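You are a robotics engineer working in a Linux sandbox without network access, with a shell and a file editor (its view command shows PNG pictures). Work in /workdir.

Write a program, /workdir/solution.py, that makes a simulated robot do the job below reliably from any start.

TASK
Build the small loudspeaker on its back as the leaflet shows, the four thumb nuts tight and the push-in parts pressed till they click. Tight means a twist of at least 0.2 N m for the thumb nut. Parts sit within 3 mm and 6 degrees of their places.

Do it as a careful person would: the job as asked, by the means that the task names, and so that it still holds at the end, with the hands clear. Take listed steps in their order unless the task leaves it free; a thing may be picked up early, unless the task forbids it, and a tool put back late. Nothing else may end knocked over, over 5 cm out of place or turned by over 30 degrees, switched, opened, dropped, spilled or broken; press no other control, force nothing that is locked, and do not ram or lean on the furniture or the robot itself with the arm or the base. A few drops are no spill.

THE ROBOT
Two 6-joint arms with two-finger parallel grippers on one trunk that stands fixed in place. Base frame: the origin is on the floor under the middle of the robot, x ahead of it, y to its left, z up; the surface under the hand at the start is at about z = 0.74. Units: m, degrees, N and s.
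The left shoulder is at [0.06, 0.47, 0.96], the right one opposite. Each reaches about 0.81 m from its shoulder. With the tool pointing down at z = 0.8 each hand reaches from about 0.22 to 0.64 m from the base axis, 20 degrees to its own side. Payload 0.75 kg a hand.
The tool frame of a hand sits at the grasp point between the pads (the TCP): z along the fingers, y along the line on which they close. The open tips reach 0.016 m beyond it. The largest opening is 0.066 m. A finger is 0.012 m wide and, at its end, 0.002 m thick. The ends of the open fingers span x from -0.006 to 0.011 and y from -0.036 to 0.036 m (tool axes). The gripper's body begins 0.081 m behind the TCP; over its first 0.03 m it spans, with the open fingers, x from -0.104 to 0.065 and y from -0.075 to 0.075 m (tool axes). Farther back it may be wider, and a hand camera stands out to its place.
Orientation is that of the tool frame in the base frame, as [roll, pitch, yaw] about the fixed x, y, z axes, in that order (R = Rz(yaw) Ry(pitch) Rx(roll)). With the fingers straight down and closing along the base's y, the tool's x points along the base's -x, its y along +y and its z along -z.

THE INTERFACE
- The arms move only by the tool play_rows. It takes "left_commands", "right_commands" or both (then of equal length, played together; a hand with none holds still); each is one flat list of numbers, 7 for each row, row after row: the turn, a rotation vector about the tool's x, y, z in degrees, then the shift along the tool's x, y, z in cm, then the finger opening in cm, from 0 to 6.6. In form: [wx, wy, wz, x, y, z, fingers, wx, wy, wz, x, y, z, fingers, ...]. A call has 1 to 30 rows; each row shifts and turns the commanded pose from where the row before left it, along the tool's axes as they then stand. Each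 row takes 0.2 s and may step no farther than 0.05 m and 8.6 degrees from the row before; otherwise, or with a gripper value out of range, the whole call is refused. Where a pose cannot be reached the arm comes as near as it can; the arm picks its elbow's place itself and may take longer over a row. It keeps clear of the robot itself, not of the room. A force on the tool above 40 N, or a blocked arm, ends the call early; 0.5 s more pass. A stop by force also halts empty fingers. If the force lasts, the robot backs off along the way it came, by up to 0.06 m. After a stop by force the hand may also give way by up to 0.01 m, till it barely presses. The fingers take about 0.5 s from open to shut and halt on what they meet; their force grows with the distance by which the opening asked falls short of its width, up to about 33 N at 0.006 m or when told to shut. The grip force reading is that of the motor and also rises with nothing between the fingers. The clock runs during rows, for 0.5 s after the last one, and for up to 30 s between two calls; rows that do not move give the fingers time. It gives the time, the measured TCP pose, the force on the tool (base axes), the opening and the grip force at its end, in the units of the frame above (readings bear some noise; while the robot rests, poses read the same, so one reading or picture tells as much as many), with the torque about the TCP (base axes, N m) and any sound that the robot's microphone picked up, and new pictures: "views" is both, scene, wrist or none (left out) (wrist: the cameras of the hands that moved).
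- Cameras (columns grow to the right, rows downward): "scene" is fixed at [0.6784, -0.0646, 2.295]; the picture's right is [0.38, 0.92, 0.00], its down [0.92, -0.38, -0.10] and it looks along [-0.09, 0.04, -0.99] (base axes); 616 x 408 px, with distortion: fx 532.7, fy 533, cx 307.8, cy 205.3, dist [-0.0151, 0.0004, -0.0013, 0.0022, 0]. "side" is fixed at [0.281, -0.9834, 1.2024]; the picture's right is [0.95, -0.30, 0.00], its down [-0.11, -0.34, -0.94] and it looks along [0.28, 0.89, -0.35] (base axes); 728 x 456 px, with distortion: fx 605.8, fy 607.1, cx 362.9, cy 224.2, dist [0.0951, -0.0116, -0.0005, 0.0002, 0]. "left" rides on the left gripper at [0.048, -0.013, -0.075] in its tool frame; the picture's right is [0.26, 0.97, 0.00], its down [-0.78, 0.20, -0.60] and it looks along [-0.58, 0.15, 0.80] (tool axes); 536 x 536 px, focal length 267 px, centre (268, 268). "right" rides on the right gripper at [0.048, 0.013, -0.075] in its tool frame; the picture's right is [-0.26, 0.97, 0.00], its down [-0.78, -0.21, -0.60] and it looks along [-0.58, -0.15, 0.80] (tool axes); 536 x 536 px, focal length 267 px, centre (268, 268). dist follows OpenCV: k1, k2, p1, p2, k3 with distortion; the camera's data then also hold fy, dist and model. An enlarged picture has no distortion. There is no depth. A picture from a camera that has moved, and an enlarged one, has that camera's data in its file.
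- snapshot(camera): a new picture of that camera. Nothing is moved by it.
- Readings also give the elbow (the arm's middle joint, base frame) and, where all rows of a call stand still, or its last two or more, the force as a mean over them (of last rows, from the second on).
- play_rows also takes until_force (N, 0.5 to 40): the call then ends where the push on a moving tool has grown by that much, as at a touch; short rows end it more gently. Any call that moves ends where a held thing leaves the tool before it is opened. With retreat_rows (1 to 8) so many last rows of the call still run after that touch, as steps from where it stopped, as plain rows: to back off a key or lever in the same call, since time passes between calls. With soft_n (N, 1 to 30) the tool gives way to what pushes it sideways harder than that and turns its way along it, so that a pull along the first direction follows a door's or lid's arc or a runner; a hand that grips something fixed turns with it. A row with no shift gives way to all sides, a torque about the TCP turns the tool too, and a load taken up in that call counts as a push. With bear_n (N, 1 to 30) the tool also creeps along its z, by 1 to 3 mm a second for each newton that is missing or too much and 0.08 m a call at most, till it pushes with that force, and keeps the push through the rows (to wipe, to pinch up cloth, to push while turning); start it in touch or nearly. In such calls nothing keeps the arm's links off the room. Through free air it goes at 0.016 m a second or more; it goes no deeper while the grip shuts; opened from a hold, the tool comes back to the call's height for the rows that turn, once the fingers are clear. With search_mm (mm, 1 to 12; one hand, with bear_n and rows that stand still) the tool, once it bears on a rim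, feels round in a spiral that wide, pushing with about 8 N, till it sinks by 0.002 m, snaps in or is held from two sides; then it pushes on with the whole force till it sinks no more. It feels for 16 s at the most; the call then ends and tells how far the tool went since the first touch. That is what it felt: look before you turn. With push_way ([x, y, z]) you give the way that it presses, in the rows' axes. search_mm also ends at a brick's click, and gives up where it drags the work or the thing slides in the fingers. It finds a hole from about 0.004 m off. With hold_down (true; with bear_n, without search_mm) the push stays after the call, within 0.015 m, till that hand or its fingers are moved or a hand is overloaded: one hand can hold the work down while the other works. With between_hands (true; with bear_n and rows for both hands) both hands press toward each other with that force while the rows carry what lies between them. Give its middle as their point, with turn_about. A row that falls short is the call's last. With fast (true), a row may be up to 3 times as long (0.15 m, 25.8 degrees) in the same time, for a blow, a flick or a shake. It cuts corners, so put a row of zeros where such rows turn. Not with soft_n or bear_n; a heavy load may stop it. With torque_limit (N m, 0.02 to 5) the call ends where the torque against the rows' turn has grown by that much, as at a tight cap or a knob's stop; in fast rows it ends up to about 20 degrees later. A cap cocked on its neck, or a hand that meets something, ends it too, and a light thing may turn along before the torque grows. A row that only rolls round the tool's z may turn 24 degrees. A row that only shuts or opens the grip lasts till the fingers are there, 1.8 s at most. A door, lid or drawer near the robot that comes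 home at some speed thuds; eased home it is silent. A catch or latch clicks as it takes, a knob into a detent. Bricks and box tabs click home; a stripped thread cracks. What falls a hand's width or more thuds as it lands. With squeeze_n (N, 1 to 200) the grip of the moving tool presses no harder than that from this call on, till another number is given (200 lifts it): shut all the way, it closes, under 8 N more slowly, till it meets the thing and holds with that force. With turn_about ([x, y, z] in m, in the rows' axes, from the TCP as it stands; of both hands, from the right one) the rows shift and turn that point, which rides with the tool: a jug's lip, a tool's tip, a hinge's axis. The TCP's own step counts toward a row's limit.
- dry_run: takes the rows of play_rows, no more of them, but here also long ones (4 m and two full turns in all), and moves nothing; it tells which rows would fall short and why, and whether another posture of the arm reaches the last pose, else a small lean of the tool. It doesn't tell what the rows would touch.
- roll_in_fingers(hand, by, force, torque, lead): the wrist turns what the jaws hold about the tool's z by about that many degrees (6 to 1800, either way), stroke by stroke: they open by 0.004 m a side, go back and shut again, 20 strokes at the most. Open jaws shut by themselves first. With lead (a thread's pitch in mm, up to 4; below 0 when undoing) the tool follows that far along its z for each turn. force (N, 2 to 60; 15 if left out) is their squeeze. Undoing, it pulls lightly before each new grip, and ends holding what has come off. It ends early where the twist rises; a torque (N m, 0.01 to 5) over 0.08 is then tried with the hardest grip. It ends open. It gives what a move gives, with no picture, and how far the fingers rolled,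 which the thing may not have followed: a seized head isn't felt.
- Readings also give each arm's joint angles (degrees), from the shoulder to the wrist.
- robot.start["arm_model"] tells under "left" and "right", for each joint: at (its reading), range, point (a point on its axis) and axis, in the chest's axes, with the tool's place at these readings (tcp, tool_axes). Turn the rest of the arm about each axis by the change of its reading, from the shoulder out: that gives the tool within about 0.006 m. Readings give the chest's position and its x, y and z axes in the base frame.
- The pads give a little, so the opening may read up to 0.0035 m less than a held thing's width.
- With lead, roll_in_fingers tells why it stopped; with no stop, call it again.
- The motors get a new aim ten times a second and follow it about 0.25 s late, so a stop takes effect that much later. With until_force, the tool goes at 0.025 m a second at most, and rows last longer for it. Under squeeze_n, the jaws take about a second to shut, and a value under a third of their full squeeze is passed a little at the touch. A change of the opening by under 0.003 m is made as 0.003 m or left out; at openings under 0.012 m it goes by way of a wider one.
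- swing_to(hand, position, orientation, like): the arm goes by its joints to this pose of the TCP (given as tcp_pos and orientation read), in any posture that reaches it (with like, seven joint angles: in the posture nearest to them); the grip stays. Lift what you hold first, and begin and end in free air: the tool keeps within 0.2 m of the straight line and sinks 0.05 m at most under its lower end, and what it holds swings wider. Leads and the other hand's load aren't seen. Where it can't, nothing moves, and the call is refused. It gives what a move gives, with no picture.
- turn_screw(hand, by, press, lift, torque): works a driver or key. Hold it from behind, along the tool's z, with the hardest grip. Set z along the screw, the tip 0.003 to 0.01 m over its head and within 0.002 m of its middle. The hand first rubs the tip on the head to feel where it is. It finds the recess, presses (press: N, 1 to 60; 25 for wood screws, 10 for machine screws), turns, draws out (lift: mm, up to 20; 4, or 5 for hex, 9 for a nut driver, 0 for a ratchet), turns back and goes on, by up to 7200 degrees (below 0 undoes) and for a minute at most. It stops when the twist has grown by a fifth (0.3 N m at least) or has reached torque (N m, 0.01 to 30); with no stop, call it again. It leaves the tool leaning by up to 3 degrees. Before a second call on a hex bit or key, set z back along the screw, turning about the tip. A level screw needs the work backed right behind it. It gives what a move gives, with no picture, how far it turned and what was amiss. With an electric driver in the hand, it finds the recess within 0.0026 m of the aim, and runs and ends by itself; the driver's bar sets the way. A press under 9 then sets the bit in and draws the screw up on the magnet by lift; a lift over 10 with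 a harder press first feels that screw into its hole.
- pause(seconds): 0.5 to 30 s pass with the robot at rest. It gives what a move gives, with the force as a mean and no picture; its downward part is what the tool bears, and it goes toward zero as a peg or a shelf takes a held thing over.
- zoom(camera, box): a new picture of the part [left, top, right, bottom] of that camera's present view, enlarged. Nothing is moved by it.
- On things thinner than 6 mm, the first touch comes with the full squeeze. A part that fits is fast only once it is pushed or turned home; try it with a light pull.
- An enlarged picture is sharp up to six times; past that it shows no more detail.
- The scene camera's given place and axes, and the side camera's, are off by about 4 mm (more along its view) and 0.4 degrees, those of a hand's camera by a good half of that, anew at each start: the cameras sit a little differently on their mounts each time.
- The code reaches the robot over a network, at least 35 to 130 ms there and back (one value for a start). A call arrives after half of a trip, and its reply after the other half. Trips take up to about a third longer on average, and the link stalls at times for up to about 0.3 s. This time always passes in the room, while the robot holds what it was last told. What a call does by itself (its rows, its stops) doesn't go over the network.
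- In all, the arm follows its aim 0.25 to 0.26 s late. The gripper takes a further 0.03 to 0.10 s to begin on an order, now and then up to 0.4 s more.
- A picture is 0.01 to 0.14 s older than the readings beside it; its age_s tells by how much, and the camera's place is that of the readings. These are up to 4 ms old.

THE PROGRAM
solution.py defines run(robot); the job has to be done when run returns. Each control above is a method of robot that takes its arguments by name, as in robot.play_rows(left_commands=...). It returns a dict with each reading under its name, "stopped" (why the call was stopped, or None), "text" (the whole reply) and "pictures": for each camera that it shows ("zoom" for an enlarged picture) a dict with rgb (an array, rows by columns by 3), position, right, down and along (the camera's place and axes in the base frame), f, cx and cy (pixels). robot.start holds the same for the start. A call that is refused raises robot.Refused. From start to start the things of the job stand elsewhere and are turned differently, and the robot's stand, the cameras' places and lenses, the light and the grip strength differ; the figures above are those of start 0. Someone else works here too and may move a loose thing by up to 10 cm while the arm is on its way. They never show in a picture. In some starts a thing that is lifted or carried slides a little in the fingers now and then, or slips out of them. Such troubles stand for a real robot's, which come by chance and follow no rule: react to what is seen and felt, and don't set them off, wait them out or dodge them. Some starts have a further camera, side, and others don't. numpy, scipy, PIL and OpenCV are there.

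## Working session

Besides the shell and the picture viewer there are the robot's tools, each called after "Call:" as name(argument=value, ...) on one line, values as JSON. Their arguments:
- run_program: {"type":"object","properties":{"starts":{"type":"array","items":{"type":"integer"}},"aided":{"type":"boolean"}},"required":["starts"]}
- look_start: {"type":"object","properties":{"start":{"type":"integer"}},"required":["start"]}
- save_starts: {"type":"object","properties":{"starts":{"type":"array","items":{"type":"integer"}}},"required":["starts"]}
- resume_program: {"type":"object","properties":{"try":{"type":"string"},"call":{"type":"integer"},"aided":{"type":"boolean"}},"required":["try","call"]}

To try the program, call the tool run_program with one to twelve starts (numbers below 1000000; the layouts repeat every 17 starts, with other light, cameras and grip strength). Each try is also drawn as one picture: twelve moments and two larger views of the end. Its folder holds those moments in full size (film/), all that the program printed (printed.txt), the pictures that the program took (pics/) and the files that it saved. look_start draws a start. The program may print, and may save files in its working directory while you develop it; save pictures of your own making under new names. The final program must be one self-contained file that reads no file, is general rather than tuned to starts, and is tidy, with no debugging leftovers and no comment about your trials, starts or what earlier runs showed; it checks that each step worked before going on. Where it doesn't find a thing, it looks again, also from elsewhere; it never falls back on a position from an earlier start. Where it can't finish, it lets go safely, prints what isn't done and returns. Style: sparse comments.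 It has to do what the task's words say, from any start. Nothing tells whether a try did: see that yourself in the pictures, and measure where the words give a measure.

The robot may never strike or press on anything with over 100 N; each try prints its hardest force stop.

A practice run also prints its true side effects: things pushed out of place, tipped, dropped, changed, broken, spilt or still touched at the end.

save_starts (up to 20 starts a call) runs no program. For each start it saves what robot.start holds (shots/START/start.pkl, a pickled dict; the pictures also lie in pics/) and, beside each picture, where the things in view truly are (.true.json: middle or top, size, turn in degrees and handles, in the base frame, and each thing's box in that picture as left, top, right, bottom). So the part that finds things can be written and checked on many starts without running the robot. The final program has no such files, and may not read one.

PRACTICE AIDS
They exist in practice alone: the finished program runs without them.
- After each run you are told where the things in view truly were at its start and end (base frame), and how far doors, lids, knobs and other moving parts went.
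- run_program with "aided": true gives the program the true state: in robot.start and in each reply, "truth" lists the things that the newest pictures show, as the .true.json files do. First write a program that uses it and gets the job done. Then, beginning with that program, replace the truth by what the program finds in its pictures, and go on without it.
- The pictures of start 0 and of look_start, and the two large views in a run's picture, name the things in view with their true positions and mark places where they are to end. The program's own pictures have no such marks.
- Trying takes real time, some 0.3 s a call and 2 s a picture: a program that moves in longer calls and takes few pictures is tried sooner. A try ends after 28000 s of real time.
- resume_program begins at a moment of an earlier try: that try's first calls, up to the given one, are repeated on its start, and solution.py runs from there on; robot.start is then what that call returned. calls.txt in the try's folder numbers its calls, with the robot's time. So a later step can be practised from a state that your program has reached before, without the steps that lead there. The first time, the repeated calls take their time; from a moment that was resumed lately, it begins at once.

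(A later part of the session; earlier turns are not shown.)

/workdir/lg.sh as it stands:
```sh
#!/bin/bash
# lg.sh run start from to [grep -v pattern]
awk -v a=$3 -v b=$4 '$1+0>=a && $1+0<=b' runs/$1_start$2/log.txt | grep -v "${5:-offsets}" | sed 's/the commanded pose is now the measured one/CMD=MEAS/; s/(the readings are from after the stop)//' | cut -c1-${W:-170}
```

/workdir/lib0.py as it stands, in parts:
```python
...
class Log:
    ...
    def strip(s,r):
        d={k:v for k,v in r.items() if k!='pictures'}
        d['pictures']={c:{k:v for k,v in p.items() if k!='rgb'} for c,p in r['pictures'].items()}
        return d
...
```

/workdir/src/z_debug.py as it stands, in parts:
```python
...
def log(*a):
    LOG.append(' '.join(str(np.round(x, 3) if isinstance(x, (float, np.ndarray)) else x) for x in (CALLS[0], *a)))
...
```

```bash
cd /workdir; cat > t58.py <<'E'
import glob,re,sys
for d in sorted(glob.glob(f'runs/{sys.argv[1]}_start*')):
    L=open(d+'/log.txt').read().splitlines(); print('==',d[5:])
    idx=[i for i,l in enumerate(L) if ' INJECT ' in l or ('slipped out' in l and not any(' INJECT ' in x for x in L[i-6:i]))]
    for i in idx:
        j=next((k for k in range(i,len(L)) if 'CHECKPOINT' in L[k]),len(L)); seg=L[i:j]; w=L[i].split()
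        kind=w[2] if w[1]=='INJECT' else w[3]+'*'
        c0=next((int(l.split()[0]) for l in seg if 'LANDED' in l),-1)
        land=[re.findall(r'\[(.*?)\] (\S+) (\S+)',l)[0] for l in seg if 'LANDED' in l and int(l.split()[0])==c0]
        land=[(' '.join(x[0].split()),x[2]) for x in land]
        if len(land)>1: land=[x for x in land if float(x[1])>3 or kind not in('nut','block')] or land[:1]
        tr=[re.sub(r" \[.*","",l.split('TROUBLE')[1]).replace(' the ','').replace(kind.strip('*')+' ','')[:22] for l in seg if 'TROUBLE' in l][1:]
        print(w[0],kind,'tip' if 'True' in L[i] else '','z',L[i].strip(' ]').split()[-1][:5] if w[1]=='INJECT' else '',land[:2],'FAIL' if any('GAVE UP' in l for l in seg) else 'ok',';'.join(dict.fromkeys(tr)))
E
python3 t58.py 037 | sed "s/[()']//g"
```

```text
== 037_start130
65 board  z 0.861 [0.489, 0.176, 0.752, 0] ok 
115 block  z 0.857 [0.461, 0.426, 0.752, 0] ok 
202 block  z 0.801 [0.275, 0.095, 0.762, 0] ok 
326 nut tip z 0.823 [0.516, 0.146, 0.747, 180] ok 
407 nut  z 0.774 [0.515, -0.296, 0.747, 0] ok 
452 nut tip z 0.82 [0.668, -0.047, 0.747, 180] FAIL  no hand can get atnut
499 nut tip z 0.853 [0.479, -0.089, 0.747, 180] ok 
581 tweeter  z 0.784 [0.68, 0.463, 0.756, 0] ok 
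654 woofer  z 0.883 [0.509, 0.14, 0.773, 157] FAIL  no loose is to be see
826 vent  z 0.788 [0.319, 0.299, 0.755, 85, 0.336, 0.357, 0.755, 86] ok 
910 vent  z 0.788 [0.323, 0.312, 0.755, 86] ok 
991 knob  z 0.855 [0.488, -0.147, 0.749, 0] ok 
== 037_start131
61 board  z 0.846 [0.535, 0.197, 0.777, 59] FAIL  no loose is to be see
233 block  z 0.866 [0.572, 0.414, 0.752, 0] ok does not sit in its pl
315 block  z 0.856 [0.277, 0.098, 0.762, 0] ok 
416 nut  z 0.868 [0.35, 0.095, 0.831, 0] ok 
463 nut  z 0.823 [0.568, -0.211, 0.747, 0] ok 
510 nut tip z 0.824 [0.505, -0.098, 0.747, 0] ok 
575 nut tip z 0.827 [0.649, -0.16, 0.752, 90] ok 
658 tweeter  z 0.827 [0.425, 0.256, 0.762, 72] FAIL  no loose is to be see
875 vent  z 0.875 [0.315, 0.366, 0.755, 86] ok 
997 knob tip z 0.862 [0.327, -0.234, 0.749, 0] ok 
== 037_start132
72 board  z 0.858 [0.511, -0.107, 0.752, 180] FAIL  no loose is to be see
235 block  z 0.869 [0.444, 0.189, 0.752, 180] ok 
304 block  z 0.869 [0.606, 0.477, 0.752, 0] FAIL fingers did not close 
409 nut  z 0.797 [0.519, 0.068, 0.747, 180] ok 
468 nut tip z 0.853 [0.361, -0.186, 0.747, 0] ok 
526 nut  z 0.881 [0.228, 0.176, 0.831, 180] ok 
610 tweeter  z 0.778 [0.31, 0.491, 0.756, 0] ok 
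666 woofer  z 0.824 [0.633, 0.234, 0.775, 0] ok 
746 vent  z 0.873 [0.531, 0.37, 0.755, 86, 0.453, 0.388, 0.755, 86] ok 
911 knob tip z 0.864 [0.504, 0.079, 0.748, 90] ok 
== 037_start133
90 board  z 0.831 [0.453, 0.149, 0.752, 0] ok 
140 block  z 0.866 [0.413, 0.174, 0.752, 0] ok 
185 block tip z 0.876 [0.51, 0.146, 0.752, 0] ok 
266 nut  z 0.864 [0.451, 0.057, 0.747, 0] ok 
330 nut tip z 0.814 [0.67, -0.066, 0.747, 180] FAIL  no hand can get atnut
393 tweeter  z 0.798 [0.553, 0.206, 0.756, 0] ok 
498 vent  z 0.813 [0.419, 0.446, 0.755, 86] ok 
== 037_start134
93 board  z 0.835 [0.436, 0.15, 0.752, 0] ok 
176 block  z 0.775 [0.347, 0.252, 0.752, 0] ok 
228 block  z 0.805 [0.589, 0.283, 0.752, 0] ok 
358 nut  z 0.87 [0.36, -0.091, 0.752, 90] ok is not where it was
424 nut  z 0.867 [0.428, -0.068, 0.752, 90] ok 
505 nut  z 0.82 [0.356, -0.066, 0.836, 0] ok 
550 tweeter  z 0.838 [0.41, 0.103, 0.756, 0] ok 
624 woofer  z 0.885 [0.404, 0.269, 0.775, 0] ok 
678 vent  z 0.798 [0.584, 0.453, 0.755, 86, 0.729, 0.44, 0.755, 85] ok 
772 vent  z 0.829 [0.515, 0.37, 0.755, 86] ok 
844 knob tip z 0.878 [0.614, -0.078, 0.748, 90] ok 
== 037_start135
63 tweeter  z 0.779 [0.364, 0.195, 0.756, 0] ok 
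190 block  z 0.783 [0.724, 0.32, 0.752, 0] FAIL does not sit in its pl;fingers did not close ;is not where it was
289 block  z 0.799 [0.681, 0.356, 0.752, 0] ok 
352 baffle  z 0.886 [0.292, 0.055, 0.824, 0] ok 
397 nut  z 0.797 [0.433, 0.374, 0.747, 0] ok 
461 nut  z 0.764 [0.465, -0.15, 0.747, 0] ok 
524 nut  z 0.786 [0.418, -0.335, 0.747, 0] ok 
674 vent  z 0.81 [0.399, 0.368, 0.755, 86] ok 
== 037_start136
48 tweeter tip z 0.875 [0.544, 0.117, 0.756, 180] ok is not where it was;nut is not where it wa
== 037_start137
57 knob  z 0.788 [0.43, 0.056, 0.749, 0] ok 
157 block  z 0.815 [0.647, -0.074, 0.752, 0] ok 
216 block tip z 0.855 [0.669, -0.075, 0.752, 0] ok 
316 nut  z 0.836 [0.409, -0.173, 0.747, 0] ok 
362 nut tip z 0.801 [0.484, 0.124, 0.747, 180] ok 
433 nut  z 0.857 [0.397, -0.16, 0.747, 0] ok 
478 nut  z 0.785 [0.235, -0.096, 0.836, 0] ok 
572 woofer  z 0.876 [0.524, 0.14, 0.783, 62] FAIL  no loose is to be see
735 vent  z 0.811 [0.469, 0.267, 0.755, 86] ok 
804 vent  z 0.784 [0.469, 0.268, 0.755, 86] ok 
878 knob  z 0.869 [0.353, 0.09, 0.833, 0] ok 
== 037_start138
60 nut  z 0.803 [0.337, -0.155, 0.747, 0] ok 
156 block tip z 0.897 [0.262, 0.043, 0.767, 170] FAIL fingers did not close 
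306 nut tip z 0.88 [0.275, 0.202, 0.752, 90] ok 
369 nut  z 0.878 [0.366, -0.053, 0.837, 0] ok 
426 nut tip z 0.854 [0.388, 0.133, 0.752, 90] FAIL left arm was stopped
475 nut*  z  [0.331, -0.062, 0.837, 0] ok 
549 tweeter  z 0.847 [0.527, 0.064, 0.756, 0] ok does not sit in its pl
729 vent  z 0.873 [0.431, 0.418, 0.755, 86, 0.427, 0.368, 0.755, 85] ok 
821 vent  z 0.811 [0.456, 0.412, 0.755, 86] ok 
882 knob  z 0.788 [0.483, 0.168, 0.749, 180] FAIL is not where it was; no hand can get atkno
== 037_start139
60 nut  z 0.785 [0.528, -0.056, 0.747, 0] ok 
154 block  z 0.858 [0.484, 0.439, 0.752, 0] ok 
199 block  z 0.873 [0.514, 0.264, 0.752, 0] ok 
292 nut  z 0.858 [0.474, -0.061, 0.752, 90] ok could not be brought w
485 nut  z 0.853 [0.397, -0.09, 0.747, 0] ok 
574 nut tip z 0.907 [0.392, -0.061, 0.836, 0] ok 
697 tweeter  z 0.873 [0.321, -0.009, 0.833, 19] ok 
762 woofer  z 0.89 [0.379, 0.291, 0.775, 0] ok 
884 vent  z 0.783 [0.505, 0.342, 0.755, 86] ok 
947 knob  z 0.828 [0.343, -0.129, 0.749, 0] ok 
== 037_start140
45 board*  z  [0.494, 0.142, 0.752, 0] ok knob is not where it w
48 board  z 0.896 [0.494, 0.142, 0.752, 0] ok 
221 block tip z 0.875 [0.593, 0.271, 0.752, 0] ok 
313 nut tip z 0.807 [0.46, -0.264, 0.747, 0] ok 
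418 nut  z 0.837 [0.36, -0.059, 0.836, 0] ok 
481 nut tip z 0.908 [0.36, -0.059, 0.836, 0] FAIL slipped out offingers;is not where it was
503 nut*  z  [0.239, 0.175, 0.836, 0, 0.367, 0.171, 0.836, 0] FAIL slipped out offingers;is not where it was
530 nut*  z  [0.32, -0.192, 0.836, 0, 0.191, 0.036, 0.836, 0] FAIL is not where it was
579 tweeter  z 0.806 [0.556, 0.306, 0.756, 0] FAIL cabinet is not where i
701 woofer  z 0.896 [0.412, 0.187, 0.775, 0] FAIL cabinet is not where i
786 vent  z 0.856 [0.305, 0.236, 0.755, 86] FAIL cabinet is not where i
925 vent  z 0.862 [0.293, 0.228, 0.755, 86] FAIL is not where it was
1017 knob tip z 0.879 [0.373, 0.054, 0.748, 90] FAIL is not where it was
== 037_start141
161 block  z 0.858 [0.418, 0.399, 0.752, 180] ok 
213 block tip z 0.873 [0.581, 0.289, 0.752, 0] FAIL is not where it was;fingers did not close 
312 nut  z 0.854 [0.243, 0.386, 0.752, 90] ok 
399 nut  z 0.816 [0.314, -0.307, 0.747, 0] ok 
445 nut  z 0.774 [0.411, -0.168, 0.747, 180] ok 
602 woofer  z 0.883 [0.469, 0.193, 0.775, 0] ok 
708 vent  z 0.776 [0.547, 0.34, 0.765, 0] ok 
754 knob tip z 0.91 [0.367, -0.044, 0.832, 90] ok 
```

```bash
cd /workdir && X="offsets\|cand\|descend\|rise\| call \|swing\| found \(woofer\|vent\|knob\|tweeter\|baffle\)"; echo 132; W=150 ./lg.sh 037 132 304 345 "$X" | grep -v "found nut" | head -40; echo 135; W=150 ./lg.sh 037 135 190 277 "$X" | grep -v "found nut"| head -50
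```

```text
132
304 INJECT block 0.2 False [0.556 0.4   0.869]
306 TROUBLE the block slipped out of the fingers ['  File "solution.py", line 732, in set_fingers', '    self.send([STILL], squeeze_n=squeeze)', '    
315 fit 84 cabinet q 0.94 n 711 [-0.1 0.1 0.0] [-0.0 -0.1 0.0]
315 tumbled block 0.52/0/70 0.52/0/70 0.41/6/70
315 fit 85 block q 0.52 n 70 [6.7 3.5 -11.1] [-0.5 -0.7 -16.2]
315 FALLEN block 0.22 0.518 [0.556 0.433 0.752] [0.563 0.436 0.741] [-0.011  0.009  1.   ]
316 LANDED block [0.606, 0.477, 0.752] -175.0 0 [0.74, 0.764]
319 fit 86 cabinet q 0.88 n 632 [-0.1 0.6 0.3] [0.0 -0.1 -0.1]
319 fit 87 block q 0.71 n 54 [-3.7 4.4 -0.1] [0.2 -2.1 0.6]
319 fit 88 block q 0.72 n 56 [-6.7 5.6 1.5] [-5.6 0.1 -0.3]
319 tumbled block 0.64/2/48 0.64/2/48 0.69/5/43
319 fit 89 block q 0.69 n 43 [-6.6 8.8 -20.0] [2.3 8.0 179.2]
319 AT SEAT block 0.72 [-6.7 5.6 8.5] [-5.6 0.1 -0.3]
319 RELAY block left tilt 20.0 pen 0.0 [0.314 0.118 0.759] [0.    0.098 0.995] [0.335 0.28  0.74 ] [0. 0. 1.]
323 fit 90 block q 0.84 n 99 [-5.5 -7.1 -8.9] [4.9 7.7 -0.3]
323 tumbled block 0.63/1/106 0.63/1/106 0.86/7/99
323 fit 91 block q 0.86 n 99 [-5.4 -8.2 -21.0] [5.5 6.4 89.6]
323 TRUTH block [0.268, 0.113, 0.763] 90.0 178 [0.75, 0.775]
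325 GRIP block gap 0.0 width 49.4
325 TROUBLE the fingers did not close on the block ['  File "solution.py", line 1807, in fetch', '    self.relay(part, self.cabinet.pose, fitters)', '
335 fit 92 cabinet q 0.95 n 712 [-0.1 -0.1 0.0] [-0.0 -0.1 0.0]
335 tumbled block 0.47/6/70 0.47/6/70 0.42/6/70
335 fit 93 block q 0.47 n 70 [5.3 -0.3 -10.9] [-1.6 -8.8 163.2]
335 FALLEN block 0.22 0.467 [0.556 0.433 0.752] [0.561 0.433 0.741] [-0.034 -0.102  0.994]
336 LANDED block [0.555, 0.426, 0.76] 165.0 90 [0.74, 0.781]
339 fit 94 cabinet q 0.88 n 634 [-0.2 0.1 0.2] [0.0 -0.1 -0.1]
339 fit 95 block q 0.73 n 57 [-3.6 4.3 -0.3] [0.2 -2.3 0.5]
339 fit 96 block q 0.81 n 56 [-6.7 5.3 0.8] [-6.1 1.0 -0.6]
339 AT SEAT block 0.811 [-6.7 5.3 7.8] [-6.1 1.0 -0.6]
339 RELAY block left tilt 20.0 pen 0.0 [0.314 0.117 0.758] [0.017 0.105 0.994] [0.335 0.28  0.74 ] [0. 0. 1.]
343 fit 97 block q 0.88 n 95 [-5.1 -6.3 -8.6] [5.4 5.8 0.2]
343 tumbled block 0.63/0/102 0.63/0/102 0.89/6/94
343 fit 98 block q 0.89 n 94 [-5.2 -7.5 -20.5] [4.8 5.6 89.9]
343 TRUTH block [0.268, 0.111, 0.762] 91.0 180 [0.75, 0.774]
345 GRIP block gap 0.0 width 49.4
345 TROUBLE the fingers did not close on the block ['  File "solution.py", line 1807, in fetch', '    self.relay(part, self.cabinet.pose, fitters)', '
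345 GAVE UP block the fingers did not close on the block
135
190 INJECT block 0.1 False [0.631 0.237 0.783]
192 TROUBLE the block slipped out of the fingers ['  File "solution.py", line 732, in set_fingers', '    self.send([STILL], squeeze_n=squeeze)', '    
205 fit 55 cabinet q 0.88 n 565 [-0.5 -0.6 -0.4] [-0.1 -0.0 0.1]
205 found block [0.731 0.315 0.74 ] [-0.  0.  1.] 1.39
205 found block [0.63  0.236 0.74 ] [-0.  0.  1.] 1.33
206 LANDED block [0.724, 0.32, 0.752] -11.0 0 [0.74, 0.764]
206 LANDED block [0.624, 0.241, 0.752] -93.0 0 [0.74, 0.764]
206 RELAY block left tilt -10.0 pen 0.0 [0.63  0.236 0.74 ] [-0.  0.  1.] [0.47 0.16 0.74] [ 0. -0.  1.]
210 fit 56 block q 0.73 n 137 [-1.2 0.5 0.8] [-0.0 -0.2 -0.3]
210 tumbled block 0.81/3/132 0.81/3/132 0.55/0/121
210 fit 57 block q 0.81 n 132 [1.3 0.6 -13.6] [3.2 -1.9 -92.9]
210 TRUTH block [0.624, 0.241, 0.752] -93.0 0 [0.74, 0.764]
212 GRIP block gap 49.0 width 49.4
214 fit 58 block q 0.63 n 182 [1.0 -0.0 -0.6] [-0.1 -0.2 -0.2]
214 fit 59 block q 0.67 n 181 [2.4 0.2 -1.6] [1.1 -1.3 0.3]
214 fit 60 block q 0.71 n 181 [2.5 0.3 3.4] [1.3 -1.6 0.3]
214 hold block [ 3.5  0.  23.9] [-0.167  0.001 -0.986]
216 fit 61 block q 0.66 n 183 [1.1 0.0 -0.9] [-0.2 -0.9 -0.9]
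216 fit 62 block q 0.83 n 180 [3.3 0.5 -2.1] [2.0 -3.2 0.3]
216 SLID [3.3 0.5 -2.1] [2.0 -3.2 0.3]
216 hold block [ 1.5  0.7 25.8] [-0.117 -0.038 -0.992]
220 INSTALL block left [0.471 0.158 0.74 ]
225 fit 63 block q 0.81 n 125 [-1.9 -0.6 0.3] [-0.1 -0.5 -0.2]
225 tumbled block 0.65/1/123 0.65/1/123 0.53/2/119
225 fit 64 block q 0.65 n 123 [-4.6 -0.6 -11.4] [-1.8 -1.0 86.7]
225 TRUTH block [0.464, 0.16, 0.752] -92.0 0 [0.74, 0.764]
227 GRIP block gap 49.0 width 49.4
229 fit 65 block q 0.84 n 178 [1.5 -0.0 -1.5] [0.4 -2.5 0.2]
229 hold block [ 0.3  0.1 25.6] [ 0.046 -0.009 -0.999]
232 fit 66 block q 0.81 n 179 [1.5 0.2 -1.4] [-0.3 -2.7 -0.2]
232 hold block [ 0.2  0.4 25.5] [ 0.05   0.    -0.999]
232 fit 67 cabinet q 0.88 n 460 [-0.0 0.3 -0.0] [-0.0 -0.2 -0.1]
232 MISS block [3.6 -2.1 97.4] [-0.9 -0.4 -0.2]
232 TRUTH block [0.276, 0.105, 0.871] -96.0 3 [0.858, 0.885]
234 fit 68 block q 0.74 n 179 [0.2 0.0 -0.5] [-0.0 -0.6 -0.1]
234 fit 69 block q 0.85 n 174 [1.7 0.2 -1.9] [1.1 -2.8 0.5]
234 fit 70 block q 0.86 n 174 [1.7 0.2 3.0] [1.1 -2.8 0.5]
234 SLID [1.7 0.2 -2.0] [1.1 -2.8 0.5]
234 hold block [ 0.1  0.4 26. ] [ 0.049 -0.024 -0.999]
234 fit 71 cabinet q 0.9 n 532 [-0.0 0.1 0.4] [0.2 0.3 0.1]
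234 MISS block [1.1 -0.9 -0.1] [1.0 -0.9 0.3]
234 TRUTH block [0.273, 0.106, 0.775] -96.0 3 [0.762, 0.788]
236 fit 72 block q 0.8 n 171 [0.0 -0.0 -0.1] [0.1 -0.0 0.0]
236 hold block [ 0.   0.4 26. ] [ 0.049 -0.025 -0.998]
236 fit 73 cabinet q 0.88 n 567 [0.1 0.3 0.4] [0.1 0.2 0.1]
236 MISS block [-0.2 0.0 0.2] [0.0 0.0 -0.1]
236 TRUTH block [0.272, 0.107, 0.776] -96.0 4 [0.762, 0.789]
237 FED block 1.822 limit 2.0
238 FED block 0.871 limit 2.0
239 fit 74 block q 0.87 n 171 [-0.2 -0.2 -0.8] [0.4 2.8 -0.4]
```

```bash
cd /workdir && ls && wc -l src/*
```

```text
build.py
crop.py
dev.py
dev_models.py
ed.py
lg.sh
lib0.py
mont.py
p1.py
p2.py
p3.py
p4.py
pics
runs
shots
showfits.py
sim_plan.py
smoke.py
solution.py
src
src_old1
src_old2
src_old3
src_old4
src_old5
src_old6
src_old7
start0
t1.py
t10.py
t11.py
t12.py
t13.py
t2.py
t20.py
t21.py
t22.py
t23.py
t24.py
t25.py
t26.py
t27.py
t28.py
t3.py
t30.py
t31.py
t32.py
t33.py
t34.py
t35.py
t36.py
t37.py
t38.py
t39.py
t4.py
t40.py
t41.py
t42.py
t43.py
t44.py
t45.py
t46.py
t47.py
t48.py
t49.py
t5.py
t50.py
t51.py
t52.py
t53.py
t54.py
t55.py
t56.py
t57.py
t58.py
t6.py
t7.py
t8.py
t9.py
t_survey.py
tr.sh
x0.py
x1.py
x2.py
x3.py
x4.py
x5.py
x6.py
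x7.py
x8.py
xd.py
xs.py
   117 src/a_geom.py
   106 src/b_shape.py
   196 src/c_parts.py
   181 src/d_view.py
    33 src/e_kin.py
   288 src/f_arm.py
   305 src/g_plan.py
   210 src/h_survey.py
   654 src/j_job.py
    76 src/z_debug.py
  2166 total
```

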